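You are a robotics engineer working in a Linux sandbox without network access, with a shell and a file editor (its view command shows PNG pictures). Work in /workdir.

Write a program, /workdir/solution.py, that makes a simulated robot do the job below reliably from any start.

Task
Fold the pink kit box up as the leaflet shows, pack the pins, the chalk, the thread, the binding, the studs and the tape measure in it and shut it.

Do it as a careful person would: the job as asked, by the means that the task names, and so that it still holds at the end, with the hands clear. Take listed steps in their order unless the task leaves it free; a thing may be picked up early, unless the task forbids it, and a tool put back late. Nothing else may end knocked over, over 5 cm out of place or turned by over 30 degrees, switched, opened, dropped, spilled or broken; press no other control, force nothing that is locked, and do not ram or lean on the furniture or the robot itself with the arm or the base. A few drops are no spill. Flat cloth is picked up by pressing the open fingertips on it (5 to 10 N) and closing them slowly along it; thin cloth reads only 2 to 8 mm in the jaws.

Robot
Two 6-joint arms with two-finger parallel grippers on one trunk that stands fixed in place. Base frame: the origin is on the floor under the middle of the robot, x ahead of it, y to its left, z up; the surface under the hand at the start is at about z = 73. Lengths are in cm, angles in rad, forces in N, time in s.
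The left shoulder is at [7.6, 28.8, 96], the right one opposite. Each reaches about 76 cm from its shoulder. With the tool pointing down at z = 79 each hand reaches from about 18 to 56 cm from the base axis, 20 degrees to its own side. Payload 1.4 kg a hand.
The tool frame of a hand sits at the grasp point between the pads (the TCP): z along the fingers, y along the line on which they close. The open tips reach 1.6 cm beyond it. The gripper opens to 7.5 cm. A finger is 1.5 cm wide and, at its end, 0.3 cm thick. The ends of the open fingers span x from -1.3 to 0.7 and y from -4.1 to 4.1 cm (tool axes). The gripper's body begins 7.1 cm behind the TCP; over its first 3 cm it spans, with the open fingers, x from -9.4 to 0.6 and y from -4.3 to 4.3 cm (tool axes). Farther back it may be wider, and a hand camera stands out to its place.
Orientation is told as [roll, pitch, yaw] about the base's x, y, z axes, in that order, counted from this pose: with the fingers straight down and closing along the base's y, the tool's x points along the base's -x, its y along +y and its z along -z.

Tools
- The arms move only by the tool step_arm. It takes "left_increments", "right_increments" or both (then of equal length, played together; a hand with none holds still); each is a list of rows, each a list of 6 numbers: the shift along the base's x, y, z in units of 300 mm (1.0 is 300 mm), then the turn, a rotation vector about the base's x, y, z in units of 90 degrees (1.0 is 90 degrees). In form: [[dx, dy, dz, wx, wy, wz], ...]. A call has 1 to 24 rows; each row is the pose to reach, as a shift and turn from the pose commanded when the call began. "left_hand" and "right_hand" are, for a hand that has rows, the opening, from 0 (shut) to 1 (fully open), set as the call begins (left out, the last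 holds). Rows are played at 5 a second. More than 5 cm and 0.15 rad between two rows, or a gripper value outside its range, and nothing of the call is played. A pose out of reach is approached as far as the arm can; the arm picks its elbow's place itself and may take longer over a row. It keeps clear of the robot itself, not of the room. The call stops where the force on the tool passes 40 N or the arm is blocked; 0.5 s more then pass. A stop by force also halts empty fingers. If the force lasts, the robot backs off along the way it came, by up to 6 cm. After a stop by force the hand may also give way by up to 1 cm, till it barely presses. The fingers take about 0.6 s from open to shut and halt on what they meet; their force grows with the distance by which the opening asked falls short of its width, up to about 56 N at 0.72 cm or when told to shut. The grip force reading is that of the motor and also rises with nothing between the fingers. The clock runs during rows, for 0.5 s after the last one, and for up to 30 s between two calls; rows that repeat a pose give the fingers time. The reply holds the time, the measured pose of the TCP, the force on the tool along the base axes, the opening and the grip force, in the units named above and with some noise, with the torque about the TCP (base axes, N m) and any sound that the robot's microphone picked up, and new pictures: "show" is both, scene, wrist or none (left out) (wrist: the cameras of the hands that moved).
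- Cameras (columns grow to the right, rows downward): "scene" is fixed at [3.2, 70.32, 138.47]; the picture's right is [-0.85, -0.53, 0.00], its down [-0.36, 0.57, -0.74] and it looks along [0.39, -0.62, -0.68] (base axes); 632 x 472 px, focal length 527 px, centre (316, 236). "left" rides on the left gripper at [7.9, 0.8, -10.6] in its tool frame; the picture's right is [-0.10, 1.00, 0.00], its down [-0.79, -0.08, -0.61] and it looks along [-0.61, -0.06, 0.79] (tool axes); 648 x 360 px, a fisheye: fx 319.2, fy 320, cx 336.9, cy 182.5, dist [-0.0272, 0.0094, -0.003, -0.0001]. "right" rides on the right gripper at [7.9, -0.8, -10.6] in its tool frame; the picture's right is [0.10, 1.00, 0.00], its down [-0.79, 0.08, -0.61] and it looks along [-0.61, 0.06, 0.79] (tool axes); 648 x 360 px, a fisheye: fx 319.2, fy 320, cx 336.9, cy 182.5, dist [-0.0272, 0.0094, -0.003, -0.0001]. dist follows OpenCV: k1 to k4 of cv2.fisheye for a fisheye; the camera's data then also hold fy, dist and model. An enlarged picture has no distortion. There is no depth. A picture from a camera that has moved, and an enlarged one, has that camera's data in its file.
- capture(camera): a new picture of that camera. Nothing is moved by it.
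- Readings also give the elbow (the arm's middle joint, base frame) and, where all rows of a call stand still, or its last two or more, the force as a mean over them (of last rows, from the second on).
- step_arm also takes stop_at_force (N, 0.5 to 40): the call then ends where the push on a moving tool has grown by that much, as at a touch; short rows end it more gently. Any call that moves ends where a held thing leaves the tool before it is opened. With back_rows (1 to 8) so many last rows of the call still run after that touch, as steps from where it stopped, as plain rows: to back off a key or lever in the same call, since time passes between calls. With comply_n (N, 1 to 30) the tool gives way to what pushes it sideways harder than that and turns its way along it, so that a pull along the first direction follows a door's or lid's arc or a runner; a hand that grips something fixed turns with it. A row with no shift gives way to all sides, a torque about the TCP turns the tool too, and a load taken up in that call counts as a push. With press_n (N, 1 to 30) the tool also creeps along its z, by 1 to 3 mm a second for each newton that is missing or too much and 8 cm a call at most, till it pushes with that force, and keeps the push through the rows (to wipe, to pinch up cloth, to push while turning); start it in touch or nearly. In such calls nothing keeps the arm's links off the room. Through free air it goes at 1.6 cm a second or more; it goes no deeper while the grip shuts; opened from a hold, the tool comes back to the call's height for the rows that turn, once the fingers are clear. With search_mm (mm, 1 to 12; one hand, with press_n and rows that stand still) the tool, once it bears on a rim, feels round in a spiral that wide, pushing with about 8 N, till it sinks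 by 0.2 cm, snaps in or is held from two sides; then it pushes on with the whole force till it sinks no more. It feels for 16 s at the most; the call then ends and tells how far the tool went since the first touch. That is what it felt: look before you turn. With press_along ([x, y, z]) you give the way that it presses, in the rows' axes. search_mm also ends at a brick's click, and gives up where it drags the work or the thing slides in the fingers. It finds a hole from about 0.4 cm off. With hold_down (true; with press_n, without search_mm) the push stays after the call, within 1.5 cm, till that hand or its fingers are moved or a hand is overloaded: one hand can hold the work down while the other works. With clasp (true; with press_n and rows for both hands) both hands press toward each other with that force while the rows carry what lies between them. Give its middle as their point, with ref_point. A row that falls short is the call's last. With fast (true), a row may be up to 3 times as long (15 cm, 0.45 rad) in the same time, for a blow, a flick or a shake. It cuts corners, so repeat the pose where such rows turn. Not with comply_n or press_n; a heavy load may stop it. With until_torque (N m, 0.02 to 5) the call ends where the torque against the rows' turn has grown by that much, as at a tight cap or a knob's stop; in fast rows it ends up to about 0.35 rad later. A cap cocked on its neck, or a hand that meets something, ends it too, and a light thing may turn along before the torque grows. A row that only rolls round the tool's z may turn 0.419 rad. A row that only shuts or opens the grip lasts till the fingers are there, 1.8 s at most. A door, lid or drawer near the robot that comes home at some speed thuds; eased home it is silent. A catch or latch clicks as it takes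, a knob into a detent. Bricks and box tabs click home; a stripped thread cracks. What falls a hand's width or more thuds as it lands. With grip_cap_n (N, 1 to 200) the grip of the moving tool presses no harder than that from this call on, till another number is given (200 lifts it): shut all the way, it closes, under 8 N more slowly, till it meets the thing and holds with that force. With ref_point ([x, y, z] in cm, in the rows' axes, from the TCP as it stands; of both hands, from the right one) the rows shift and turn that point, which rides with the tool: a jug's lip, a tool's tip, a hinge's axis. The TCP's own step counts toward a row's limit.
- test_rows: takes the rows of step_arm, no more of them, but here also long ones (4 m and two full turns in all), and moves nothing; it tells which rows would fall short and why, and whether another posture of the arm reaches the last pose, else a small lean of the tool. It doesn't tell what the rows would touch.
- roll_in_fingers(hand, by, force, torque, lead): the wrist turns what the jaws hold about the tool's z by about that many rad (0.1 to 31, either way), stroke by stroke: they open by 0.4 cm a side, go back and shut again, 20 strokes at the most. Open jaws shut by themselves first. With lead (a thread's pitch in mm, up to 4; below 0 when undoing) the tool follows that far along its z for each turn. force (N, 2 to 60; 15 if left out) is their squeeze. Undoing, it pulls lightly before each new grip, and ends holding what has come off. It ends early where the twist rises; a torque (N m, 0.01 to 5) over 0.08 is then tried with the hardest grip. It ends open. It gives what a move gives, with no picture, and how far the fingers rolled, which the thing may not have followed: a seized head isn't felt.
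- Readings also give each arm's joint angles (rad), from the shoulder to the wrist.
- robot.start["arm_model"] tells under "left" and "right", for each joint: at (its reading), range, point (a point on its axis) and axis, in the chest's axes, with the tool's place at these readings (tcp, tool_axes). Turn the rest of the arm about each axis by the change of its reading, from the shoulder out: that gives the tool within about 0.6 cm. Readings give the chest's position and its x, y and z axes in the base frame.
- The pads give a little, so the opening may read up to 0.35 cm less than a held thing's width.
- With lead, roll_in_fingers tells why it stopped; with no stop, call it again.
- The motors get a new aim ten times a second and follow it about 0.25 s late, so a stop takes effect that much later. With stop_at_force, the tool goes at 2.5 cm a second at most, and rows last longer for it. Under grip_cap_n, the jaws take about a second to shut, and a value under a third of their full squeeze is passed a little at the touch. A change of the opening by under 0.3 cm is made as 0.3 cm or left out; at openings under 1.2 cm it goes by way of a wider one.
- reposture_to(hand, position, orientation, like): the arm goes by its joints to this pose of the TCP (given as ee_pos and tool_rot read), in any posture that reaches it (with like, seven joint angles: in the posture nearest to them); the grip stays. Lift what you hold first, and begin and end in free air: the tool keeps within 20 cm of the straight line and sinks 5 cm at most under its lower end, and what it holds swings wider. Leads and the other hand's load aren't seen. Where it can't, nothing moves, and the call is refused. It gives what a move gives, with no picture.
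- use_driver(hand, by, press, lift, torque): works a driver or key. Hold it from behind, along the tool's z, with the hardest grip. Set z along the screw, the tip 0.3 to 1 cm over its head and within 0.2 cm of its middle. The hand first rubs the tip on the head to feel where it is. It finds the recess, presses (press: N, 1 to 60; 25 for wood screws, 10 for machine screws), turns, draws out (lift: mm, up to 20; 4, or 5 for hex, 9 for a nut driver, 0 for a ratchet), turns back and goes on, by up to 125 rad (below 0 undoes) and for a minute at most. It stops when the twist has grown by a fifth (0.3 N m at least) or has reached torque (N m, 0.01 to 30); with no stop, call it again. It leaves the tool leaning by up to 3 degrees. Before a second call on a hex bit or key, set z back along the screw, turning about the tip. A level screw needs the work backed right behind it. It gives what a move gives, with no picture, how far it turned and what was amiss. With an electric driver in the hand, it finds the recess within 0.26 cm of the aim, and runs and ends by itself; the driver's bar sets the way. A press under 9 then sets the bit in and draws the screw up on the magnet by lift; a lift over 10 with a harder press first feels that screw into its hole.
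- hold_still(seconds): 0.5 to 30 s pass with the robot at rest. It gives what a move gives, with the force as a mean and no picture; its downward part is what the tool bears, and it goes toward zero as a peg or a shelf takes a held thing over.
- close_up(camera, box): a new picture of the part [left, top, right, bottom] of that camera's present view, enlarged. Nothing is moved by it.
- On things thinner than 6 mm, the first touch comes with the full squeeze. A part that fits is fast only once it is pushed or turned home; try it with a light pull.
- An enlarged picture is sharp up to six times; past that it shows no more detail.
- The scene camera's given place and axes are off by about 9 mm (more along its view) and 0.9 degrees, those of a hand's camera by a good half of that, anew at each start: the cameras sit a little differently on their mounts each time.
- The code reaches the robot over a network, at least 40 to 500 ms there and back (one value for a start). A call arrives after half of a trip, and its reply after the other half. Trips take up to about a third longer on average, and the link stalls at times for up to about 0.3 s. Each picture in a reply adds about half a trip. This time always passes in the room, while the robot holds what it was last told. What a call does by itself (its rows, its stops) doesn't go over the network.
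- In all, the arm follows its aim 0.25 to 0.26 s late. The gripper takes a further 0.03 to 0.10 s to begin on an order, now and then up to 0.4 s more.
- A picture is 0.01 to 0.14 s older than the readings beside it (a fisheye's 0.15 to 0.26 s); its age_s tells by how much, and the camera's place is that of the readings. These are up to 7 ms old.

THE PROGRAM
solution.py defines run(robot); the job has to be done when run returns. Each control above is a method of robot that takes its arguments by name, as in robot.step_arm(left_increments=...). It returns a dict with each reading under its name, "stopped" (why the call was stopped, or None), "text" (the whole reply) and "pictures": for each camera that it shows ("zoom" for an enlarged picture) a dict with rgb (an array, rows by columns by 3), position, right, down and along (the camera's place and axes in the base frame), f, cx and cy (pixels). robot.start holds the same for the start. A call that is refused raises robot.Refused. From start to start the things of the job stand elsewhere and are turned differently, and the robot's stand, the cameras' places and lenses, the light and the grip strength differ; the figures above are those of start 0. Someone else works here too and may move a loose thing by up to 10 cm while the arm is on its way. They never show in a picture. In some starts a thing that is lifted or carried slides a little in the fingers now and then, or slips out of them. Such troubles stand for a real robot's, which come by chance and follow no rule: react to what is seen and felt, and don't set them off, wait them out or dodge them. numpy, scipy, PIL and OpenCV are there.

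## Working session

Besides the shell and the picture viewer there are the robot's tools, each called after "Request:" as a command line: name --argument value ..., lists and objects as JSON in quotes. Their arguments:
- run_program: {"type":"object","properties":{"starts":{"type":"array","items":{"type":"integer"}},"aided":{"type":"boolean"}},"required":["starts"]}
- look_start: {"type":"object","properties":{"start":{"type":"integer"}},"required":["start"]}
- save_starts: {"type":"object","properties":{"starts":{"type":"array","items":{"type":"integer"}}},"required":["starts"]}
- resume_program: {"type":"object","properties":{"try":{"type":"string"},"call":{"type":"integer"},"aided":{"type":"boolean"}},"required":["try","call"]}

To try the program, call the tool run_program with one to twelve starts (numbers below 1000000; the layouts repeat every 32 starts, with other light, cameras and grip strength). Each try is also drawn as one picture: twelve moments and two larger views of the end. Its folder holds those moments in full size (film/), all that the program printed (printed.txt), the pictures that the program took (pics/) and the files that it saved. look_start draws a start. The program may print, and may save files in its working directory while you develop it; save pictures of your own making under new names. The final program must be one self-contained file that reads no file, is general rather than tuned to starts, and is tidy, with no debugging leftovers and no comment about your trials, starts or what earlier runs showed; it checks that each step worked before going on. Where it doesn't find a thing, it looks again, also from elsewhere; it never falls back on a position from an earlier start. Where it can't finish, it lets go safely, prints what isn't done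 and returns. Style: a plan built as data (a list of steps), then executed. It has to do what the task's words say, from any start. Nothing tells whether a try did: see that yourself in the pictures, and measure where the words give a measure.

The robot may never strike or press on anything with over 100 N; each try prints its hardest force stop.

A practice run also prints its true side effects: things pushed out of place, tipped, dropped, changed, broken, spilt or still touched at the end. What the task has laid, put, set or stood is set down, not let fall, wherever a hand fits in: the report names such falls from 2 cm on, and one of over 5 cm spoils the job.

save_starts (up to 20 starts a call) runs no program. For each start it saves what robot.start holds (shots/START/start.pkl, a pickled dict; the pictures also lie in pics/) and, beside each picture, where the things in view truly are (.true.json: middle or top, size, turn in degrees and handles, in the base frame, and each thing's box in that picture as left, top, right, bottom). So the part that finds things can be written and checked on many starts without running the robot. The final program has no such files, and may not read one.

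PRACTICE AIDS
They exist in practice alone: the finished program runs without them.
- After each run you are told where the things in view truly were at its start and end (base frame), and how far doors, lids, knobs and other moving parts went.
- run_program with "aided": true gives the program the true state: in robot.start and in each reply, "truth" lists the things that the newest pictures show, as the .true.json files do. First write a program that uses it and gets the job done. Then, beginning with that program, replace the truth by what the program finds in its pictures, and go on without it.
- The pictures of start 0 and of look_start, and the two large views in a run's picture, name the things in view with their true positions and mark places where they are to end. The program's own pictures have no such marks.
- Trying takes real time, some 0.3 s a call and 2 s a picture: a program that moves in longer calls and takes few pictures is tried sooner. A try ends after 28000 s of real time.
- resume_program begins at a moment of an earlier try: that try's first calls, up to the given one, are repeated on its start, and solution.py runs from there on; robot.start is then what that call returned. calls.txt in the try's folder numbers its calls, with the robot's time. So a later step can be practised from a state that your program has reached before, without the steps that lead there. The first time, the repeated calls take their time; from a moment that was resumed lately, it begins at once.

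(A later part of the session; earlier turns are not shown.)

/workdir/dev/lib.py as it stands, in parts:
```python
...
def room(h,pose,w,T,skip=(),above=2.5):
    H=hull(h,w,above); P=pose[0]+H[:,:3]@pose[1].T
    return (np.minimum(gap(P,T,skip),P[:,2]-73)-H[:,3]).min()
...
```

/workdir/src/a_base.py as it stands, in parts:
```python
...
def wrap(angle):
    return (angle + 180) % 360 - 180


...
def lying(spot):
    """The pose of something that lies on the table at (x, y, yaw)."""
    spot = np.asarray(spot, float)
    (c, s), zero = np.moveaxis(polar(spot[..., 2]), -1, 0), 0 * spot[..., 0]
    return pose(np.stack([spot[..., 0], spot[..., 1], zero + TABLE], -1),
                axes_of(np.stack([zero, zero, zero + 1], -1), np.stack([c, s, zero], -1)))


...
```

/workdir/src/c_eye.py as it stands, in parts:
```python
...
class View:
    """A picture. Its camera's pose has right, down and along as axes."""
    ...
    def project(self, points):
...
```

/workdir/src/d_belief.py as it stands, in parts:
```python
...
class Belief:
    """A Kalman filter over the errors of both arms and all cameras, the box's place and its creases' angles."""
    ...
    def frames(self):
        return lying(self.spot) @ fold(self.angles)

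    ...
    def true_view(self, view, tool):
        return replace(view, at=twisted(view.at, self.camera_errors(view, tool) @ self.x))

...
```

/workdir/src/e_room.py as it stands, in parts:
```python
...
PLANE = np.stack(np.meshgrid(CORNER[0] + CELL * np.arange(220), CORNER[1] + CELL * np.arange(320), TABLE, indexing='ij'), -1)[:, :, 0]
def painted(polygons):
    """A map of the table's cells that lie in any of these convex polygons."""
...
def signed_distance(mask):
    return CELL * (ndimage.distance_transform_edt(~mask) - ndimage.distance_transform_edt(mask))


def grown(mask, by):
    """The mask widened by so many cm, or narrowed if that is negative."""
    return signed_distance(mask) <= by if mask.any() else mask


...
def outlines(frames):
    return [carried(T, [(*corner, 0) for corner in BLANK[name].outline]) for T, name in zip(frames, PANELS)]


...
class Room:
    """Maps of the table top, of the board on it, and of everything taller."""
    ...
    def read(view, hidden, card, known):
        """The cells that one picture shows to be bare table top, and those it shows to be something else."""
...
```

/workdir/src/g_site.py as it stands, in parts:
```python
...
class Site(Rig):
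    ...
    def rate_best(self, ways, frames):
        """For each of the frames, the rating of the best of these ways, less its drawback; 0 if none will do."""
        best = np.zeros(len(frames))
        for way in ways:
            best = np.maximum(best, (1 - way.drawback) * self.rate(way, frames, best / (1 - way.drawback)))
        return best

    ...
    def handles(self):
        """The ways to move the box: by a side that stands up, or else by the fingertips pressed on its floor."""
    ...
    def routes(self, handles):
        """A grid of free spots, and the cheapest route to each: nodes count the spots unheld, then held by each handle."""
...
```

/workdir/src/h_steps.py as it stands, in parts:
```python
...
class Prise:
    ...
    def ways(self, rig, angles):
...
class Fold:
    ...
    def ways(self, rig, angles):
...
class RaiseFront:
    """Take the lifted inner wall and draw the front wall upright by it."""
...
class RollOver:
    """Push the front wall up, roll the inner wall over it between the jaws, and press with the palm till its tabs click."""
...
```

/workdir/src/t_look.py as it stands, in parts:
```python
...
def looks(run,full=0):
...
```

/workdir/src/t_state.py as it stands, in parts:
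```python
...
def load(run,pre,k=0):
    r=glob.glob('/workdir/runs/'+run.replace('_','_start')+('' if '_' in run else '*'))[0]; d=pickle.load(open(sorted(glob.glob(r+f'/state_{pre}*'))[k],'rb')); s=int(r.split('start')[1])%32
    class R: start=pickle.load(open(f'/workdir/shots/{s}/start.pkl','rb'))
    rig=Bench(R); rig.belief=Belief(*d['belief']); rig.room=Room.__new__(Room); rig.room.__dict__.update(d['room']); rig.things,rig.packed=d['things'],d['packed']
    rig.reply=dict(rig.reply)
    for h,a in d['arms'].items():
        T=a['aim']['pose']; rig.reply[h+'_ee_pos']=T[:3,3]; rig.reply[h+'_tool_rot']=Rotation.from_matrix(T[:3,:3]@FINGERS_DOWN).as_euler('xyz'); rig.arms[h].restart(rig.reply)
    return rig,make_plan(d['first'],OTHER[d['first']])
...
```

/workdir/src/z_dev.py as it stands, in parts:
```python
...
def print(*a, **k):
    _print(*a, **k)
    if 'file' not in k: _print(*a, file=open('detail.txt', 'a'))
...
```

View /tmp/a.png

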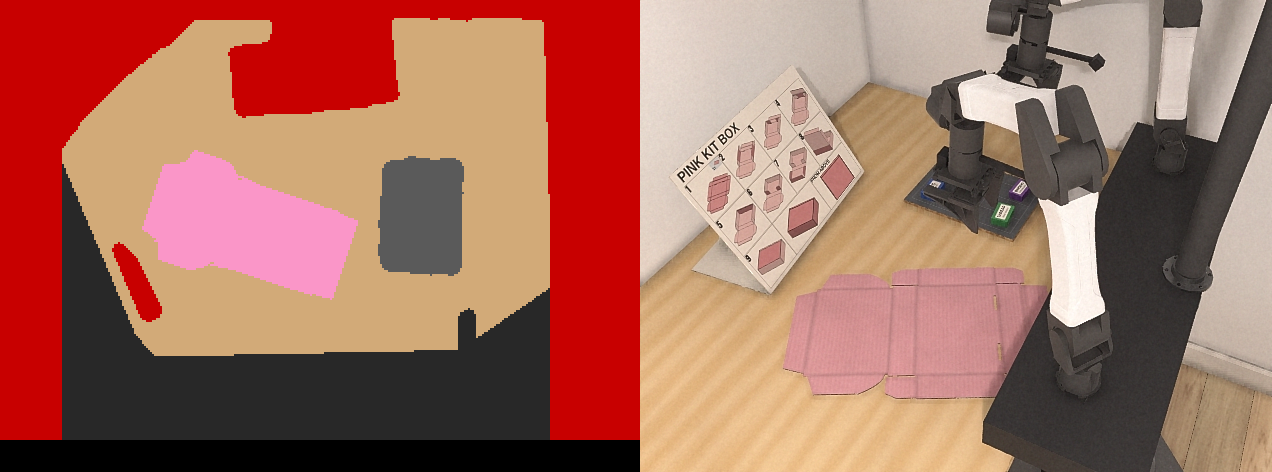

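```bash
cd /workdir && cat > /tmp/g2.py <<'E'
exec(open('/tmp/f4.py').read().split("if __name__")[0])
rig,plan=load('098_61','07',0)
tall=rig.room.to_tall<0
t2=grown(grown(tall,-3),3); print(tall.sum(),t2.sum())
rig.room.to_tall=signed_distance(t2)
spots,cost,came=rig.routes(rig.handles()); ok=np.isfinite(cost); print(len(spots),ok.sum())
for w in range(-180,180,18):
    m=abs(wrap(spots[:,2]-w))<3.1; F=lying(spots[m]); R=rig.rate_best(RaiseFront().ways(rig,rig.belief.angles),F); R2=rig.rate_best(RollOver().ways(rig,{**rig.belief.angles,**RaiseFront.outcome}),F)
    print(w,m.sum(),(m&ok).sum(),'raise',(R>.3).sum(),((R>.3)&ok[m]).sum(),'roll',(R2>.3).sum(),((R2>.3)&ok[m]).sum())
E
python3 /tmp/g2.py; python3 - <<'E'
import json,glob,collections
c=collections.Counter()
for f in glob.glob('/workdir/shots/*/pics/*scene.true.json'):
    d=json.load(open(f))
    d=d if isinstance(d,list) else d.get('things',d)
    for t in d: c[t['name'] if isinstance(t,dict) else t]+=1
print(c)
E
cat src/h_steps.py
```

```text
25139 25260
11900 11900
-180 202 202 raise 35 35 roll 35 35
-162 172 172 raise 53 53 roll 28 28
-144 136 136 raise 53 53 roll 19 19
-126 143 143 raise 10 10 roll 0 0
-108 158 158 raise 0 0 roll 0 0
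-90 165 165 raise 0 0 roll 0 0
-72 179 179 raise 0 0 roll 0 0
-54 181 181 raise 0 0 roll 2 2
-36 176 176 raise 8 8 roll 21 21
-18 192 192 raise 13 13 roll 31 31
0 258 258 raise 19 19 roll 59 59
18 214 214 raise 11 11 roll 71 71
36 193 193 raise 3 3 roll 74 74
54 241 241 raise 0 0 roll 82 82
72 272 272 raise 0 0 roll 62 62
90 264 264 raise 0 0 roll 45 45
108 234 234 raise 0 0 roll 24 24
126 217 217 raise 0 0 roll 10 10
144 199 199 raise 0 0 roll 8 8
162 189 189 raise 0 0 roll 15 15
Counter({'pink kit box': 32, 'pins': 32, 'pink kit box inside': 32, 'chalk': 32, 'thread': 32, 'binding': 32, 'studs': 32, 'tape measure': 32, 'pink kit box wall top': 31, 'pink kit box front wall': 31, 'pink kit box inner wall': 29, 'small work board': 26, 'pink kit box right front ear': 25, 'pink kit box left front ear': 24, 'pink kit box right side': 23, 'pink kit box left side': 21, 'pink kit box back wall': 17, 'pink kit box right back ear': 12, 'pink kit box left back ear': 9, 'pink kit box left lid wing': 4, 'pink kit box right lid wing': 2, 'pink kit box lid flap': 1, 'pink kit box lid': 1})


# ---------------------------------------------------------------- folding the tray

def sections(crease, pitches):
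    """The sections at which a flap may be worked, each with its drawback."""
    for pitch, share, facing in product(pitches, (0, 0.34, -0.34), (1, -1)):
        if share >= 0 or not pitch:
            yield Section.across(crease, facing, pitch, share * BLANK[crease].breadth), abs(pitch) / 100 + abs(share) / 6


def flat_points(*places):
    return [(x, y, CARD) for x, y in places]


@dataclass(frozen=True)
class Prise:
    """Lift a flap off the table: one fingertip presses inside its crease, the other pushes its edge, and the hand rolls."""
    crease: str
    inside: float
    roll: float = 42
    tries = 8
    PRESS = 20
    GAP = 1.42

    def __str__(self):
        return f'lifting the {self.crease}'

    @property
    def outcome(self):
        return {self.crease: 24}

    def done(self, rig):
        return rise(rig.belief.angles, self.crease) >= np.degrees(np.arcsin(self.GAP / BLANK[self.crease].length))

    def span(self, angle, roll=0):
        """The opening that reaches from the inner fingertip to the edge of the flap."""
        return self.inside * polar(roll)[0] + polar(angle - roll) @ (BLANK[self.crease].length, CARD / 2)

    def rolled(self, section, rest, roll, press):
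        angle = roll + np.degrees(np.arcsin(polar(rest)[1] + self.inside * polar(roll)[1] / BLANK[self.crease].length))
        return section.tip((-self.inside, CARD), -roll, -self.span(angle, roll) / 2, (-0.15 * press, -press))

    def leaving(self, section):
        return section.tip((-self.inside - 1, 2), -self.roll, -3.4)

    @staticmethod
    def viewing(section):
        return section.tip((0, 6), -25)

    def ways(self, rig, angles):
        ways = []
        for section, drawback in sections(self.crease, (0,)):
            aims = [self.rolled(section, 0, roll, self.PRESS) for roll in (0, self.roll)]
            if body_gap(stacked(aims), angles, 6.4).min() > 0.3:
                aims = [aims[0].backed(7), *aims, self.leaving(section), self.viewing(section)]
                ways.append(Way(section, aims, drawback=drawback, card=fold(angles)))
        return ways

    def perform(self, rig, way):
        section, rest = way.choice, max(0, rise(rig.belief.angles, self.crease))
        span = self.span(rest)
        width = min(JAWS, span + 1.3)
        landing = span - self.inside + 0.8 - width

        def level(u, v, width, press=0, pull=0):
            return section.tip((u, v), 2.5, -width / 2, (-pull, -press), -0.1 * width * (pull > 0))

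        rig.approach('left', level(landing, 7, width), width, way)
        rig.follow('left', [level(landing, 1.4, width)], pace=2, free=True)
        rig.follow('left', [level(landing, CARD, width), level(landing, CARD, width, 8)], pace=0.5)
        rig.follow('left', [level(-self.inside, CARD, span, 8)], width=span - 0.05, cap=20, rest=2)
        rig.follow('left', [level(-self.inside, CARD, span, self.PRESS, 3)], pace=0.8, rest=0)
        rig.grip('left', span - 2.5, cap=8)
        rig.follow('left', [self.rolled(section, rest, roll, self.PRESS) for roll in np.linspace(0, self.roll, 8)])
        rig.follow('left', [section.tip((-self.inside, CARD), -self.roll, -3.4, (0, -12))], width=6.8)
        rig.follow('left', [section.tip((-self.inside, CARD), -self.roll, -3.4), self.leaving(section), self.viewing(section)], pace=2, rest=2)
        own = rig.belief.angles[self.crease]
        rig.belief.expect({self.crease: own + 12}, 8)
        rig.look('left', doubts=[{self.crease: own}, {self.crease: own + 26}])


@dataclass(frozen=True)
class Fold:
    """Take a lifted flap by its faces, and hold it overbent so that it springs back to the wanted angle."""
    crease: str
    to: float
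    enough: float
    tries = 5
    KEPT = 0.58

    def __str__(self):
        return f'folding the {self.crease}'

    @property
    def outcome(self):
        return {self.crease: self.KEPT * self.to}

    def done(self, rig):
        return rig.belief.angles[self.crease] >= self.enough - rig.lenience(self)

    def ways(self, rig, angles):
        ways = []
        for section, drawback in sections(self.crease, PITCHES):
            grasp = Grasp(section, BLANK[self.crease].length, angles[self.crease])
            turning = [grasp.at(angle, 5) for angle in (90, (90 + self.to) / 2, self.to)]
            low = body_gap(stacked(turning), angles, CARD, BLANK).min()
            skip = [name for name in PANELS if rides_on(name, self.crease)] + [BLANK[self.crease].parent]
            if low > -0.1 and body_gap(stacked(grasp.aims() + turning), angles, CARD, skip).min() > 0.1:
                ways.append(Way(grasp, grasp.aims() + turning, drawback=drawback, card=fold(angles)))
        return ways

    def perform(self, rig, way):
        rig.approach('left', way.choice.above(), 3.3, way)
        grasp = replace(way.choice, rest=rig.belief.angles[self.crease])
        rest = self.outcome[self.crease]
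        grasp.take(rig)
        grasp.swing(rig, 90 - grasp.tilt, self.to)
        rig.wait(22)
        grasp.swing(rig, self.to, rest + 3)
        grasp.let_go(rig, rest + 3, rest)
        rig.belief.expect(self.outcome)
        rig.belief.expect({name: -7 for name in CREASES if BLANK[name].parent == self.crease}, 3)
        rig.belief.loosen(0.4, 1.5, 0)
        rig.look('left', 'scene', doubts=[{self.crease: grasp.rest}])


@dataclass(frozen=True)
class Ear:
    """Take an ear from above and swing it in about its upright crease, while the other hand holds the box down."""
    crease: str
    hold: tuple
    press: float
    tries = 6
    ENOUGH = 78

    def __str__(self):
        return f'turning in the {self.crease}'

    @property
    def outcome(self):
        return {self.crease: 88}

    def done(self, rig):
        return rig.belief.angles[self.crease] >= self.ENOUGH - rig.lenience(self)

    def at(self, angles, angle, facing):
        """With the camera toward the ear's free end (facing 1), the fingers' slope needs more room from the crease."""
        panel = BLANK[self.crease]
        up, out = X * np.sign(panel.hinge[0]), np.array((*panel.outward, 0))
        radius = panel.length - (1.3 if facing > 0 else 1.6)
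        place = up * (HALF_LENGTH + 2.44 + TIP) + out * (abs(panel.hinge[1]) + radius)
        return Aim(pose(place, axes_of(-up, facing * out))).within(fold({**angles, self.crease: angle})[PANELS.index(self.crease)])

    def ways(self, rig, angles):
        ways = []
        for facing, to, drawback in ((-1, 155, 0), (1, 148, 0.3)):
            aims = [self.at(angles, angle, facing) for angle in np.linspace(angles[self.crease], to, 4)]
            ways.append(Way((facing, to), [aims[0].backed(5), *aims, aims[2].backed(6)], drawback=drawback, hold=flat_points(*self.hold)))
        return ways

    def perform(self, rig, way):
        facing, to = way.choice
        rig.hold_down(way, self.press)
        rig.approach('left', way.left[0], 3, way)
        rig.rehearse(way)
        angles, rest = rig.belief.angles, 0.58 * to

        def swing(start, end):
            rig.follow('left', [self.at(angles, angle, facing) for angle in np.linspace(start, end, int(abs(end - start) / 6) + 2)])

        start = self.at(angles, angles[self.crease], facing)
        rig.follow('left', [start.backed(3)], pace=1.5, free=True)
        rig.follow('left', [start], pace=1)
        rig.grip('left', 0, cap=25, rest=5)
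        if not 0.05 < rig.width('left') < 0.7:
            raise Trouble('the ear is not between the jaws')
        swing(angles[self.crease], to)
        rig.wait(15)
        swing(to, rest)
        rig.grip('left', 2.3)
        rig.follow('left', [self.at(angles, rest, facing).backed(6)], pace=2, rest=2)
        rig.lift_holder(way)
        rig.belief.expect({self.crease: rest}, 8)
        rig.look('left', 'right', doubts=[{self.crease: angles[self.crease]}, {self.crease: rest - 25}])


FLOOR_POINTS = flat_points((0, 2), (4, 2), (-4, 2), (0, 4.5), (4, 4.5), (-4, 4.5))


def roll_of(angles):
    """How far the inner wall is turned in from the front wall."""
    return angles['wall top'] + angles['inner wall']


@dataclass(frozen=True)
class RaiseFront:
    """Take the lifted inner wall and draw the front wall upright by it."""
    tries = 5
    outcome = {'front wall': 49, 'inner wall': 23}

    def __str__(self):
        return 'raising the front wall'

    def done(self, rig):
        return rig.belief.angles['front wall'] >= 42 or roll_of(rig.belief.angles) > 70

    @staticmethod
    def at(grasp, wall, end, force):
        """The front wall and the gripped inner wall at these angles to the table."""
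        tip = (-WALL - TOP, CARD / 2) + WALL * polar(wall) + TOP * polar((wall + end) / 2) + grasp.radius * polar(end)
        return grasp.section.tip(tip, 90 - end, force=force * polar(wall + 90))

    def ways(self, rig, angles):
        ways = []
        for section, drawback in sections('inner wall', PITCHES[:5]):
            grasp = Grasp(section, INNER, rise(angles, 'inner wall'))
            aims = grasp.aims() + [self.at(grasp, 45, 75, 5), self.at(grasp, 90, 100, 5)]
            if body_gap(stacked(aims), angles, CARD, ['inner wall']).min() > 0.4:
                ways.append(Way(grasp, aims, drawback=drawback, hold=FLOOR_POINTS))
        return ways

    def perform(self, rig, way):
        rig.hold_down(way, 18)
        rig.approach('left', way.choice.above(), 3.3, way)
        rig.rehearse(way)
        grasp = replace(way.choice, rest=rise(rig.belief.angles, 'inner wall'))
        grasp.take(rig)
        rising = zip(np.linspace(0, 90, 12), np.linspace(90 - grasp.tilt, 100, 12), [0, 3] + [5] * 10)
        rig.follow('left', [self.at(grasp, *stage) for stage in rising])
        rig.wait(10)
        rig.follow('left', [self.at(grasp, *stage) for stage in np.linspace((90, 100, 5), (52, 72, 0), 6)])
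        rig.grip('left', 3)
        rig.follow('left', [self.at(grasp, 52, 72, 0).backed(6)], pace=2, rest=2)
        rig.lift_holder(way)
        before = {crease: rig.belief.angles[crease] for crease in self.outcome}
        rig.belief.expect(self.outcome, 8)
        rig.look('left', 'right', doubts=[before])


@dataclass(frozen=True)
class RollOver:
    """Push the front wall up, roll the inner wall over it between the jaws, and press with the palm till its tabs click."""
    tries = 6
    outcome = {'front wall': 90, 'wall top': 80, 'inner wall': 100, 'left side': 89, 'right side': 89}
    # The inner fingertip's u and v, the opening, the tilt, and the force along u and v.
    STROKE = ((7.5, 13, 3.9, 0, 0, 0), (7.5, 7.2, 3.9, 0, 0, 0), (4.5, 7.4, 3.9, 0, 0, 0), (2, 8, 3.9, 0, -2, 0), (0, 8, 3.9, 0, -3, 0),
              (-1.2, 7.6, 3.9, 0, -4, -2), (-2.1, 6.5, 3.9, 0, -2, -5), (-2.3, 5, 3.9, 0, 0, -6), (-2.3, 3.8, 3.4, 0, 0, -6))
    # The same for an inner wall that has been rolled in before: the outer finger brings the front wall up.
    GATHER = ((-2.7, 12, 7.2, 0, 0, 0), (-2.7, 6.5, 7.2, 0, 0, 0), (-2.7, 3.1, 7.2, 0, 0, 0), (-4.5, 3.8, 7.2, 5, 0, 0),
              (-4.6, 4.9, 6, 11, -2, 0), (-5.7, 5.5, 6, 15, -3, 0), (-3.8, 5, 4, 15, 0, 0), (-2.6, 3.9, 2.8, 0, 0, -4))
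    SQUEEZE = (-1.9, 3, 2.7, 0, 0, -6), (-1.3, 2.2, 1.9, 0, 0, -6), (-0.8, 2, 1, 0, 0, -3)
    # Under each of these forces of the palm the jaws ease and shut, so that the tabs slide over the floor into their slots.
    PRESSES = 26, 28, 30, 30, 33, 33, 35

    def __str__(self):
        return 'locking the inner wall'

    def done(self, rig):
        angles = rig.belief.angles
        return angles['front wall'] > 80 and rise(angles, 'inner wall') > 255

    @staticmethod
    def stroke(section, u, v, width, tilt, *force):
        return section.tip((u, v), tilt, -width / 2, force)

    @staticmethod
    def palm(section, v, pitch, press=0):
        aim = replace(section, pitch=pitch).tip((-TOP / 2, v), 0, force=(0, -press))
        return replace(aim, point=np.array([-9.4, 0, -6.6]))

    def ways(self, rig, angles):
        stages = (self.GATHER if roll_of(angles) > 99 else self.STROKE) + self.SQUEEZE
        return [Way((section, stages), [self.stroke(section, *stages[k]) for k in (0, 1, 5, -1)] + [self.palm(section, 1.5, 24, 35)],
                    hold=FLOOR_POINTS) for section in (Section.across('front wall', facing, 0, 5) for facing in (1, -1))]

    def perform(self, rig, way):
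        (section, stages), clicks = way.choice, rig.clicks
        rig.hold_down(way, 18)
        rig.approach('left', way.left[0], stages[0][2], way)
        rig.rehearse(way)
        rig.follow('left', [way.left[1]], pace=2, free=True)
        for width, run in groupby(stages[2:], lambda stage: stage[2]):
            rig.follow('left', [self.stroke(section, *stage) for stage in run], pace=0.9 if width > 3.5 else 0.4, width=width, cap=200, rest=2)
        rig.grip('left', 0, rest=5)
        rig.grip('left', 1.3)
        rig.follow('left', [self.palm(section, 2.6, 0), self.palm(section, 2.6, 24)])
        for press, width in product(self.PRESSES, (1.22, 0)):
            if rig.clicks < clicks + 2:
                with suppress(Halted):
                    rig.follow('left', [self.palm(section, 1.5, 24, press)], pace=0.5, width=width, rest=10)
        rig.follow('left', [self.palm(section, 2.5, 24)], pace=2)
        rig.grip('left', 3 if rig.clicks > clicks else JAWS)
        rig.follow('left', [self.palm(section, 9, 24), self.palm(section, 10, 0)], pace=2, rest=2)
        rig.lift_holder(way)
        sprung = [{'front wall': wall, 'wall top': 39, 'inner wall': 73} for wall in (53, 35, 70)]
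        rig.belief.expect(self.outcome, 4)
        rig.look('left', 'right', 'scene', doubts=[] if rig.clicks >= clicks + 2 else sprung)
```

```bash
cd /workdir && cat src/z_dev.py; cat lk; cat src/dev.sh src/build.sh
```

```text
# ================================================================ development overlay
import pickle, time, base64, zlib
np.set_printoptions(precision=1, suppress=True, linewidth=200)
TRUTH, SEEN, LOG = {}, {}, []
DEV = dict(verbose=1, resume=None, stop=None, zoom=())
_call, _see, _mended = Rig.call, Rig.see, Fit.mended
def short(n): return ''.join(w[0] for w in n.split())
def dev_call(self, name, **kw):
    r = _call(self, name, **kw)
    for t in r.get('truth', []):
        n = t['name'].replace('pink kit box ', '').replace('lid wing', 'wing'); TRUTH[n] = t; SEEN[n] = self.reply['time']
    if 'click' in r['text'] or 'thud' in r['text']: note(self, [l for l in r['text'].split('\n') if 'click' in l or 'thud' in l])
    if name == 'step_arm' and (r['stopped'] or 'short' in r['text']): note(self, 'STOP', r['stopped'], [l[:150] for l in r['text'].split('\n') if 'short' in l])
    return r
def note(rig, *a): print(f"{rig.reply['time']:.0f}", *a, file=open('detail.txt', 'a'))
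def dev_mended(self, shots, worked):
    f = _mended(self, shots, worked); DEV['fit'] = f"{f.share:.2f}" + ('' if f is self else ' MENDED') + ''.join(f' !{short(n)}{a:.0f}/{s:.0f}' for n, a, s in zip(PANELS, f.agree, f.shown) if s > 10 and a < .5 * s); return f
Fit.mended = dev_mended
def status(rig):
    t = TRUTH.get('pink kit box'); s = rig.belief.spot; o = f'({s[0]:.0f},{s[1]:.0f},{wrap(s[2]):.0f})'
    if t:
        e = s - [*t['centre'][:2], t['yaw']]; e[2] = wrap(e[2]); o += f' e{e}' + (f" tilt{t['tilt']}" if t['tilt'] else '')
    for n, a in rig.belief.angles.items():
        v = TRUTH.get(n, {}).get('now', np.nan); fresh = SEEN.get(n, -9) > rig.reply['time'] - 3
        if fresh and abs(a - v) > 6 or abs(a - rig.told.get(n, 0)) > 3.5 or (fresh and abs(v - rig.told.get(n + '!', 0)) > 3.5):
            o += f" {short(n)}={a:.0f}/{v:.0f}{'' if fresh else '?'}"; rig.told[n] = a
            if fresh: rig.told[n + '!'] = v
    return o
def dev_see(self, shots, doubts=()):
    b = self.belief.copy()
    try: return _see(self, shots, doubts)
    finally:
        note(self, 'see', ''.join(s.view.camera[0] for s in shots), DEV.get('fit'), status(self))
        LOG.append((self.reply['time'], b, [(replace(s.view, rgb=cv2.imencode('.png', s.view.rgb)[1]), s.tool, np.packbits(s.hidden)) for s in shots], doubts, self.belief.copy(), dict(TRUTH), dict(SEEN)))
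        pickle.dump([(t, (b.x, b.P), [(v.__dict__, tl, h) for v, tl, h in s], d, (a.x, a.P), T, S) for t, b, s, d, a, T, S in LOG[-1:]][0], open('looks.pkl', 'ab')); LOG.clear()
Rig.call, Rig.see, Rig.told = dev_call, dev_see, {}
def peek(rig, tag, *hands, cams=('scene', 'left', 'right')):
    for c in cams: rig.call('capture', camera=c)
    t = TRUTH.get('pink kit box', {})
    note(rig, ' *', tag, np.round((np.linalg.inv(rig.frame) @ [*t['centre'], 1])[:2], 1), t.get('yaw'), t.get('tilt') or '', ' '.join(f"{short(n)}={v['now']:.0f}" for n, v in TRUTH.items() if 'now' in v and SEEN[n] > rig.reply['time'] - 1.5 and any(k in n for k in DEV.get('only', ('',)))),
         *[f"{h[0]}: F{(rig.frame[:3, :3].T @ rig.reply[h + '_wrist_force']).round().astype(int)} w{rig.width(h)} off{(np.linalg.inv(rig.frame)[:3, :3] @ (read_pose(rig.reply, h) - rig.arms[h].aim.pose)[:3, 3])}" for h in hands])
def zoom(rig, name, size=34):
    p = View.of('scene', rig.call('capture', camera='scene')['pictures']['scene']); P = rig.frame[:3, 3] + 4 * UP
    u, v = p.project(P); w = min(315, p.focal[0] * size / 2 / norm(P - p.origin)); h = min(235, w * .75); u, v = np.clip(u, w, 632 - w), np.clip(v, h, 472 - h)
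    cv2.imwrite(f"z{rig.reply['time']:05.0f}_{name}.png", rig.call('close_up', camera='scene', box=[int(u - w), int(v - h), int(u + w), int(v + h)])['pictures']['zoom']['rgb'][..., ::-1])
def save(rig, at, plan):
    rig.wait(.5)
    d = dict(at=at, first=plan[0].crease.split()[0], belief=(rig.belief.x, rig.belief.P), room=rig.room.__dict__, things=rig.things, packed=rig.packed, truth=TRUTH, time=rig.reply['time'],
             arms={h: {**a.__dict__, 'aim': a.aim.__dict__} for h, a in rig.arms.items()})
    pickle.dump(d, open(f"state_{at:02d}_{rig.reply['time']:06.1f}.pkl", 'wb'))
class Stop(BaseException): pass
_prepare, _slide, _execute, _survey, _plan = Site.prepare, Site.slide, execute, Bench.survey, best_plan
def dev_prepare(self, steps):
    at = self.plan.index(steps[0])
    if DEV['stop'] is not None and at >= DEV['stop']: save(self, at, self.plan); raise Stop
    save(self, at, self.plan); t = self.reply['time']; way = _prepare(self, steps); c = way.choice
    if self.reply['time'] > t: save(self, at, self.plan)
    c = c[0] if isinstance(c, tuple) and isinstance(c[0], Section) else c; c = getattr(c, 'section', c); c = (np.round(c.origin, 1).tolist(), c.facing, c.pitch) if isinstance(c, Section) else c if len(str(c)) < 50 else ''
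    note(self, '==', at, steps[0], c, f'{self.rate(way, self.frame[None])[0]:.1f}'); return way
def dev_slide(self, handle, path):
    note(self, 'slide', handle.choice and (handle.choice[0], handle.choice[1].section.pitch), path[0], path[-1]); _slide(self, handle, path)
def dev_execute(rig, plan):
    rig.plan = plan
    for s in plan[:DEV.get('at', DEV['resume']['at']) if DEV['resume'] else 0]: rig.worked |= Counter(s.outcome)
    return _execute(rig, plan, DEV.get('at', DEV['resume']['at']) if DEV['resume'] else 0)
Site.prepare, Site.slide, execute = dev_prepare, dev_slide, dev_execute
def dev_survey(rig):
    d = DEV['resume']
    if not d: _survey(rig); note(rig, 'things', {n: (round(float(norm(s[:2] - TRUTH[n]['centre'][:2])), 1) if n in TRUTH else s) for n, (s, f) in rig.things.items()}); return
    rig.belief = Belief(*d['belief']); rig.room = Room.__new__(Room); rig.room.__dict__.update(d['room']); rig.things, rig.packed = d['things'], d['packed'] or {}; TRUTH.update(d['truth']); SEEN.update(dict.fromkeys(TRUTH, -9))
    for h, a in d['arms'].items(): rig.arms[h].__dict__.update(a, aim=Aim(**a['aim']))
    rig.told.update(rig.belief.angles); rig.told.update({n + '!': a for n, a in rig.belief.angles.items()})
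def best_plan(rig):
    d = DEV['resume']; return make_plan(d['first'], OTHER[d['first']]) if d else _plan(rig)
Bench.survey = dev_survey
_run, _print = run, print
def print(*a, **k):
    _print(*a, **k)
    if 'file' not in k: _print(*a, file=open('detail.txt', 'a'))
def run(robot):
    try: _run(robot)
    except Stop: print('stopped')
    print('cpu', round(time.process_time()))
_move, _wait = Rig.move, Rig.wait
def traced(rig): return getattr(rig, 'tracing', False)
def dev_move(self, hand, aims, **kw):
    try:
        _move(self, hand, aims, **kw); off = (read_pose(self.reply, hand) - self.arms[hand].aim.pose)[:3, 3]
        if kw.get('free'): print(hand[0], round(self.reply['time']), *off.round(2), *np.degrees(self.arms[hand].trim).round(2), *joints(hand, self.arms[hand].aim.pose).round(2), file=open('free.txt', 'a'))
    finally:
        if traced(self):
            import inspect; f = [x for x in inspect.stack()[1:] if x.function not in ('follow', 'grip', 'move')][0]
            if f.function not in ('fly',):
                peek(self, f"{f.function[:4]}:{f.lineno}", *DEV.get('hands', [hand]), cams=DEV.get('cams', ('scene', hand)))
                if DEV.get('zooms') and hand in DEV.get('zoomhand', HANDS): zoom(self, f'{f.lineno}', DEV['zooms'])
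def dev_wait(self, s):
    _wait(self, s)
    if traced(self) and s > 1: peek(self, f'wait{s}', 'left', cams=DEV.get('cams', ('scene', 'left')))
Rig.move, Rig.wait = dev_move, dev_wait
_prep2 = Site.prepare
def dev_prepare2(self, steps):
    self.tracing = False
    if DEV.get('once') and self.__dict__.setdefault('begun', []).count(steps[0]) >= DEV['once']: save(self, self.plan.index(steps[0]), self.plan); raise Stop
    way = _prep2(self, steps); self.__dict__.setdefault('begun', []).append(steps[0]); self.tracing = self.plan.index(steps[0]) in DEV.get('trace', ()); return way
Site.prepare = dev_prepare2
_spot = Bench.spot_thing
def dev_spot(self, name, views, miss, *a):
    ok = _spot(self, name, views, miss, *a)
    if hasattr(self, 'plan'):
        t = TRUTH.get(name); s = self.things.get(name, [0 * UP])[0]; fits = [round(f[0], 2) for v in views for f in find_thing(v, THINGS[name], self.foot_at)]
        note(self, ' thing', name, ok, np.array(fits).round(2).tolist(), t and np.r_[s[:2] - t['centre'][:2], wrap(2 * (s[2] - t['yaw'])) / 2 * (not THINGS[name].round)], t and t['tilt'] or '', self.packed.get(name, ''))
    return ok
Bench.spot_thing = dev_spot
_fly = Rig.fly
def dev_fly(self, hand, goal, width=None, floor=0):
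    try: _fly(self, hand, goal, width, floor)
    except Trouble as t:
        if 'no free way' in str(t):
            pickle.dump(dict(belief=(self.belief.x, self.belief.P), room=self.room and self.room.__dict__, packed=self.packed, things=self.things, reply={k: v for k, v in self.reply.items() if k != 'pictures'}, hand=hand, goal=goal, floor=floor), open(f"noway_{self.reply['time']:06.1f}.pkl", 'wb'))
        raise
Rig.fly = dev_fly
#!/usr/bin/env python3
# lk RUN t... : tile the pictures of the looks nearest these times, with the believed card drawn in
exec(open('/workdir/src/t_state.py').read())
d=glob.glob('/workdir/runs/'+sys.argv[1].replace('_','_start'))[0]; f=open(d+'/looks.pkl','rb'); L=[]
while True:
    try: L.append(pickle.load(f))
    except EOFError: break
ims=[]
for a in sys.argv[2:]:
    t,b,s,dd,aa,T,S=min(L,key=lambda l:abs(l[0]-float(a))); B=Belief(*aa)
    for v,tool,h in s:
        v=View(**{**v,'rgb':cv2.imdecode(v['rgb'],1)}); i=np.ascontiguousarray(v.rgb[...,::-1])
        for p in card_edges(B.true_view(v,tool),B.frames())[2]: cv2.circle(i,tuple(int(x) for x in p),1,(0,255,0),-1)
        i=cv2.resize(i,(648,int(648*len(i)/i.shape[1]))); i=i[:360] if len(i)<=360 else cv2.copyMakeBorder(cv2.resize(i,(482,360)),0,0,0,166,0); cv2.putText(i,f'{t:.0f} {v.camera}',(5,20),0,.6,(0,255,0),2); ims.append(i)
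ims+=[0*ims[0]]*(len(ims)%2); cv2.imwrite('/tmp/a.png',np.vstack([np.hstack(ims[i:i+2]) for i in range(0,len(ims),2)]))
#!/bin/bash
# dev.sh "python lines" [RUN STATEPREFIX] : build with the overlay; with RUN, resume from a saved state (prints the call number)
cd /workdir/src; echo "$1" > /tmp/cfg.py
if [ -n "$2" ]; then python3 - "$2" "$3" >> /tmp/cfg.py <<'PY'
import sys,glob,pickle,base64,zlib,re,numpy as np
d=glob.glob('/workdir/runs/'+sys.argv[1].replace('_','_start')+('' if '_' in sys.argv[1] else '*'))[0]; f=sorted(glob.glob(d+'/state_'+sys.argv[2]+'*'))[0]; s=pickle.load(open(f,'rb'))
s['room']={k:v.astype('f4') for k,v in s['room'].items()}
L=[l.split() for l in open(d+'/calls.txt') if 'hold_still' in l]; l=min(L,key=lambda l:abs(float(l[1])-s['time']))
print(d.split('/')[-1],f.split('/')[-1],'call',l,file=sys.stderr)
print("DEV['resume']=pickle.loads(zlib.decompress(base64.b64decode(%r)))"%base64.b64encode(zlib.compress(pickle.dumps(s))))
PY
fi
./build.sh z_dev.py /tmp/cfg.py
#!/bin/bash
# build.sh [overlay.py ...] : concatenate the sources (and development overlays) into solution.py
cd /workdir/src; cat [a-k]_*.py "$@" > ../solution.py; python3 -m py_compile ../solution.py && wc -l ../solution.py; rm -rf ../__pycache__
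```

```bash
cd /workdir && cat src/f_rig.py
```

```text
# ---------------------------------------------------------------- moving and looking

@dataclass(frozen=True)
class Aim:
    """A pose for a tool, and the force with which it is to press there, at a point given in its own frame."""
    pose: np.ndarray
    force: np.ndarray = field(default_factory=lambda: 0 * UP)
    point: np.ndarray = field(default_factory=lambda: TIP * UP)

    def within(self, T):
        return Aim(T @ self.pose, T[..., :3, :3] @ self.force, self.point)

    def shifted(self, by):
        return Aim(pose(self.pose[..., :3, 3] + by, self.pose[..., :3, :3]))

    def backed(self, by):
        return self.shifted(-by * self.pose[..., :3, 2])

    def leaning(self, hand):
        point = dot(self.pose[..., :3, :3], self.point[..., None, :]) + self.pose[..., :3, 3]
        return leaned(hand, joints(hand, self.pose), point, self.force)

    def command(self, hand):
        return self.leaning(hand)[0] if self.force.any() else joints(hand, self.pose)


def stacked(aims):
    return np.array([aim.pose for aim in aims])


def read_pose(reply, hand):
    return pose(reply[hand + '_ee_pos'], Rotation.from_euler('xyz', reply[hand + '_tool_rot']).as_matrix() @ FINGERS_DOWN)


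def spaced(*counts):
    """Even shares up to 1, at least as many as each of these counts."""
    count = np.ceil(max(1, *counts))
    return np.arange(1, count + 1) / count


def as_rows(start, poses):
    return (twist_to(start, poses) / ([30] * 3 + [np.pi / 2] * 3)).tolist()


class Arm:
    """What one arm was last told, all in terms of its own readings."""

    def __init__(self, hand, reply):
        self.hand = hand
        self.drag, self.trim = np.zeros((2, 6))
        self.restart(reply)

    def restart(self, reply):
        self.command = read_pose(reply, self.hand)
        self.aim = Aim(self.command)

    def fell_short(self, text, path, commands):
        """The command has ended part way along the row that the reply names."""
        row, *lack = map(float, re.search(r'\(row (\d+):.*?short by ([\d.]+) cm and ([\d.]+) rad', text).groups())
        poses = np.array([[self.command, self.aim.pose], *zip(commands, stacked(path))])
        steps = twist_to(poses[int(row) - 1], poses[int(row)])
        weights = np.array([1, 20])
        lengths = weights * norm(steps[0].reshape(2, 3))
        share = np.clip(1 - weights * lack @ lengths / (lengths @ lengths + 1e-9), 0, 1)
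        self.command, aim = twisted(poses[int(row) - 1], share * steps)
        self.aim = Aim(aim)

    def rows(self, aims, pace, rest):
        """The aims on the way through these, and the poses to command for them, ahead of the joints' friction."""
        path = []
        for start, end in zip([self.aim] + aims, aims):
            step = twist_to(start.pose, end.pose)
            far = np.array([step, twist_to(*(chain(self.hand, aim.command(self.hand))[0] for aim in (start, end)))])
            point = end.point if end.force.any() else start.point
            path += [Aim(twisted(start.pose, t * step), start.force + t * (end.force - start.force), point)
                     for t in spaced(norm(far[:, :3]).max() / pace, norm(far[:, 3:]).max() / 0.115)]
        path += path[-1:] * rest
        aims, commands = [], [self.command]
        for aim, change in zip(path, np.diff([joints(self.hand, aim.pose) for aim in [self.aim] + path], axis=0)):
            self.drag = np.clip(self.drag + change / 0.003, -1, 1)
            q = within_limits(aim.command(self.hand) + FRICTION * self.drag + self.trim)
            step = twist_to(commands[-1], off_the_trunk(self.hand, chain(self.hand, q)[0]))
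            shares = spaced(norm(step[:3]) / 4.8, norm(step[3:]) / 0.145)
            aims += [aim] * len(shares)
            commands += list(twisted(commands[-1], np.outer(shares, step)))
        return aims, np.array(commands[1:])


class Rig:
    """The robot together with what is believed about it and the box."""

    def __init__(self, robot):
        self.robot, self.reply = robot, robot.start
        self.arms = {hand: Arm(hand, robot.start) for hand in HANDS}
        self.belief, self.worked = Belief(), Counter()
        self.room, self.things, self.packed = None, {}, {}
        self.clicks, self.refused = 0, []

    @property
    def frame(self):
        return lying(self.belief.spot)

    def tool(self, hand):
        return self.belief.true_tool(hand, read_pose(self.reply, hand))

    def local(self, hand):
        """A tool's pose in the box's frame."""
        return np.linalg.inv(self.frame) @ self.tool(hand)

    def width(self, hand):
        return self.reply[hand + '_grip_width']

    def call(self, name, **arguments):
        try:
            reply = getattr(self.robot, name)(**arguments)
        except self.robot.Refused as refusal:
            raise Trouble(f'refused: {refusal}')
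        if 'left_ee_pos' in reply:
            for hand in HANDS:
                travel = joints(hand, read_pose(reply, hand)) - joints(hand, read_pose(self.reply, hand))
                self.belief.arm_moved(hand, abs(travel).sum())
            self.reply = reply
        self.clicks += len(re.findall('click', reply['text']))
        if 'other arm' in reply['text']:
            self.refused.append(self.tool('right'))
        return reply

    def wait(self, seconds):
        self.call('hold_still', seconds=seconds)

    def move(self, hand, aims, pace=3.6, width=None, cap=None, rest=1, free=False):
        """Take a tool through aims in the base frame, at so many cm a row. A free move ends without touching."""
        arm = self.arms[hand]
        aims = [replace(aim, pose=self.belief.read_tool(hand, aim.pose)) for aim in aims] or [arm.aim]
        options = {} if width is None else {hand + '_hand': float(np.clip(width / JAWS, 0, 1))}
        options.update({} if cap is None else {'grip_cap_n': cap})
        self.pursue(arm, aims, pace, rest, options)
        if free:
            miss = joints(hand, arm.aim.pose) - joints(hand, read_pose(self.reply, hand))
            arm.trim = np.clip(arm.trim + 0.5 * np.clip(miss, -0.03, 0.03), -0.03, 0.03)

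    def pursue(self, arm, aims, pace, rest, options):
        for _ in range(4):
            aims = aims and self.play(arm, *arm.rows(aims, pace, rest), options)

    def play(self, arm, path, commands, options):
        """Send the rows. Card that shifts in the jaws may stop a call; then return the aims that are left."""
        for first in range(0, len(path), 24):
            reply = self.call('step_arm', **{arm.hand + '_increments': as_rows(arm.command, commands[first:first + 24])}, **options)
            if not reply['stopped'] and 'short' not in reply['text']:
                arm.aim, arm.command = path[first:first + 24][-1], commands[first:first + 24][-1]
                continue
            if not reply['stopped']:
                arm.fell_short(reply['text'], path[first:], commands[first:])
                raise Trouble('the arm fell short')
            other = self.arms[OTHER[arm.hand]]
            holding = other.aim
            arm.restart(reply)
            other.restart(reply)
            if holding.force.any():
                with suppress(Halted):
                    self.pursue(other, [holding], 1, 1, {})
            if 'held thing' not in reply['stopped']:
                raise Halted(reply['stopped'])
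            return path[first + int(re.search(r'row (\d+)', reply['stopped']).group(1)) - 1:]
        return []

    def follow(self, hand, aims, **options):
        """As move, with aims in the box's frame."""
        self.move(hand, [aim.within(self.frame) for aim in aims], **options)

    def grip(self, hand, width, cap=None, rest=2):
        self.move(hand, [], width=width, cap=cap, rest=rest)

    def room_gap(self, middles, radii):
        return self.room.gap(middles, radii, max((thing.size[2] for name, thing in THINGS.items() if name not in self.packed), default=0))

    def clearances(self, hand, T):
        """For poses of a tool: its gaps to the trunk, the other arm, the table, the box and the surroundings."""
        at = arm_balls(hand, T)
        gaps = [trunk_gap(hand, T) - 0.5, arms_gap(hand, T, self.tool(OTHER[hand])) - 1.5, (at[..., 2] - ARM_RADII).min(-1) - TABLE]
        if self.room:
            gaps += [(card_gap(self.belief.frames(), at) - ARM_RADII).min(-1), self.room_gap(balls(hand, T), BALLS[:, 3])]
        return np.array(gaps)

    def flight(self, hand, goal, floor):
        """The room to spare and the aims for a way through free air, by higher postures where the direct one is too tight."""
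        start, end = joints(hand, self.tool(hand)), joints(hand, goal)

        def raised(q, reach, height):
            ahead = np.array([np.cos(q[0]), -SIGN[hand] * np.sin(q[0]), 0])
            place = SHOULDER[hand] * (1, 1, 0) + reach * ahead + height * UP
            return np.r_[joints(hand, pose(place, axes_of(-UP, -ahead)))[:5], q[5]]

        def lifted(height, back=0):
            return [joints(hand, Aim(T).backed(back).shifted(height * UP).pose) for T in (self.tool(hand), goal)]

        highs = (30, 86), (30, 93), (24, 93), (24, 102), (30, 106)
        detours = [[], lifted(4), lifted(9), lifted(2, 8)] + [[raised((start + end) / 2, *high)] for high in highs]
        detours += [[first, raised(first, *high), raised(last, *high), last] for first, last in (lifted(3), lifted(2, 8)) for high in highs]
        best = None
        for detour in detours:
            stops = [start, *detour, end]
            q = np.concatenate([np.linspace(a, b, int(abs(b - a).max() / 0.07) + 2)[1:] for a, b in zip(stops, stops[1:])])
            path = chain(hand, np.r_[[start], q])[0]
            gaps = self.clearances(hand, path)
            gaps[2] -= floor
            ends = gaps[:, [0, -1], None] - 0.3
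            away = norm(path[:, :3, 3] - path[[0, -1], None, :3, 3])
            wanted = np.maximum(np.minimum(ends.min(1), 2), np.minimum((ends + 0.3 * away).min(1), 0.5))
            comfort = np.clip(wanted - gaps, 0, np.maximum(wanted - 0.5, 0))
            spare = min((gaps - wanted + 0.7 * comfort).min(), 30 * joint_room(q[:-1]).min(initial=1))
            if best is None or spare > best[0]:
                best = spare, [Aim(T) for T in path[1:]]
            if spare >= 0:
                break
        return best

    def fly(self, hand, goal, width=None, floor=0):
        spare, path = self.flight(hand, goal, floor)
        if spare < -1.5:
            raise Trouble(f'no free way for the {hand} arm')
        self.move(hand, path, width=width, rest=2, free=True)

    def parked(self, hand):
        return norm(twist_to(self.tool(hand), PARKED[hand])[:3]) < 5

    def park(self, hand):
        """Take an arm out of the way, after the other one if that is idle and hinders it."""
        if self.parked(hand):
            return
        if not self.parked(OTHER[hand]) and not self.arms[OTHER[hand]].aim.force.any():
            own, other = (self.flight(arm, PARKED[arm], 0)[0] for arm in (hand, OTHER[hand]))
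            if own < min(0, other):
                self.fly(OTHER[hand], PARKED[OTHER[hand]])
        self.fly(hand, PARKED[hand])

    def picture(self, camera):
        view = View.of(camera, self.call('capture', camera=camera)['pictures'][camera])
        tool = None if camera == 'scene' else read_pose(self.reply, camera)
        true = self.belief.true_view(view, tool)
        hidden = np.any([true.fingers(self.tool(hand), self.width(hand)) if hand == camera
                         else true.cover(arm_balls(hand, self.tool(hand)), ARM_RADII) for hand in HANDS], 0)
        return Shot(view, tool, hidden, np.where(hidden, np.nan, pinkness(view.rgb)))

    @staticmethod
    def search(priors, shots):
        """The best fit of the box to these pictures, wherever it lies, if it is folded as in one of the priors."""
        guesses = []
        for prior, shot in product(priors, shots):
            near = prior.spot[:2] if prior.spot.any() else np.array([40.0, 0])
            for spot in likely_spots(prior.true_view(shot.view, shot.tool), shot.pink, prior.angles, near):
                guesses.append(prior.copy())
                guesses[-1].expect_spot(spot)
        return Fit.best(sorted(guesses, key=lambda guess: sum(shot.overlap(guess) for shot in shots) @ (-1, 1))[:8], shots)

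    def see(self, shots, doubts=()):
        """Measure the box, also trying out other angles (doubts) for some creases. Return how far it had shifted."""
        before = self.belief.copy()
        before.loosen(0.15, 0.4, 1.5)
        guesses = [before] + [before.supposing(doubt) for doubt in doubts]
        fit = Fit.best(guesses, shots).mended(shots, self.worked)
        if not fit.holds(0.65, 0.85):
            shots = [self.picture('scene')] + [shot for shot in shots if shot.view.camera != 'scene']
            for guess in guesses:
                guess.loosen(0.5, 1.5, 3)
            fit = Fit.best(guesses, shots).mended(shots, self.worked)
        if not fit.holds(0.65, 0.85):
            found = self.search(guesses, shots).mended(shots, self.worked)
            fit = found if found.holds(0.6, 0.88, 100) and found.score > fit.score else fit
        if not fit.holds(0.5, 0.82):
            raise Trouble('the box is not to be made out')
        self.belief = fit.belief
        return norm(self.belief.spot[:2] - before.spot[:2]) + 0.25 * abs(wrap(self.belief.spot[2] - before.spot[2]))

    def look(self, *cameras, doubts=()):
        return self.see([self.picture(camera) for camera in cameras], doubts)
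```

```bash
cd /workdir && cat > /tmp/g3.py <<'E'
exec(open('/tmp/f4.py').read().split("if __name__")[0])
d='/workdir/runs/098_start61'; f=open(d+'/looks.pkl','rb'); L=[]
while True:
    try: L.append(pickle.load(f))
    except EOFError: break
rig,plan=load('098_61','00',0); streak=(rig.room.to_tall<0)&(PLANE[...,0]>15)&(PLANE[...,0]<42)&(PLANE[...,1]>45)&(PLANE[...,1]<66)&(rig.room.to_edge>0)
ims=[]
for t,b,s,dd,aa,T,S in L:
    if t>130: break
    B=Belief(*aa); card=painted(outlines(B.frames()))
    for v,tool,h in s:
        v=View(**{**v,'rgb':cv2.imdecode(v['rgb'],1)}); hid=np.unpackbits(h)[:v.rgb[...,0].size].reshape(v.rgb.shape[:2])>0
        tv=B.true_view(v,tool); bare,cl=Room.read(tv,hid,card,np.zeros_like(card))
        print(round(t),v.camera,streak.sum(),(bare&streak).sum(),(cl&streak).sum())
        if (cl&streak).sum()>30:
            i=np.ascontiguousarray(v.rgb[...,::-1])
            for p in tv.project(PLANE[cl&streak])[::6]: cv2.circle(i,tuple(int(x) for x in p),1,(0,255,0),-1)
            ims.append(cv2.resize(i,(648,360)))
cv2.imwrite('/tmp/a.png',np.hstack(ims[:3]))
E
python3 /tmp/g3.py
```

```text
0 scene 422 0 0
0 left 422 0 0
0 right 422 0 0
16 scene 422 0 0
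26 right 422 0 409
36 right 422 0 69
47 right 422 0 251
54 right 422 0 0
70 left 422 0 46
75 left 422 0 0
90 left 422 0 0
107 left 422 0 0
118 left 422 0 105
125 left 422 0 0
```

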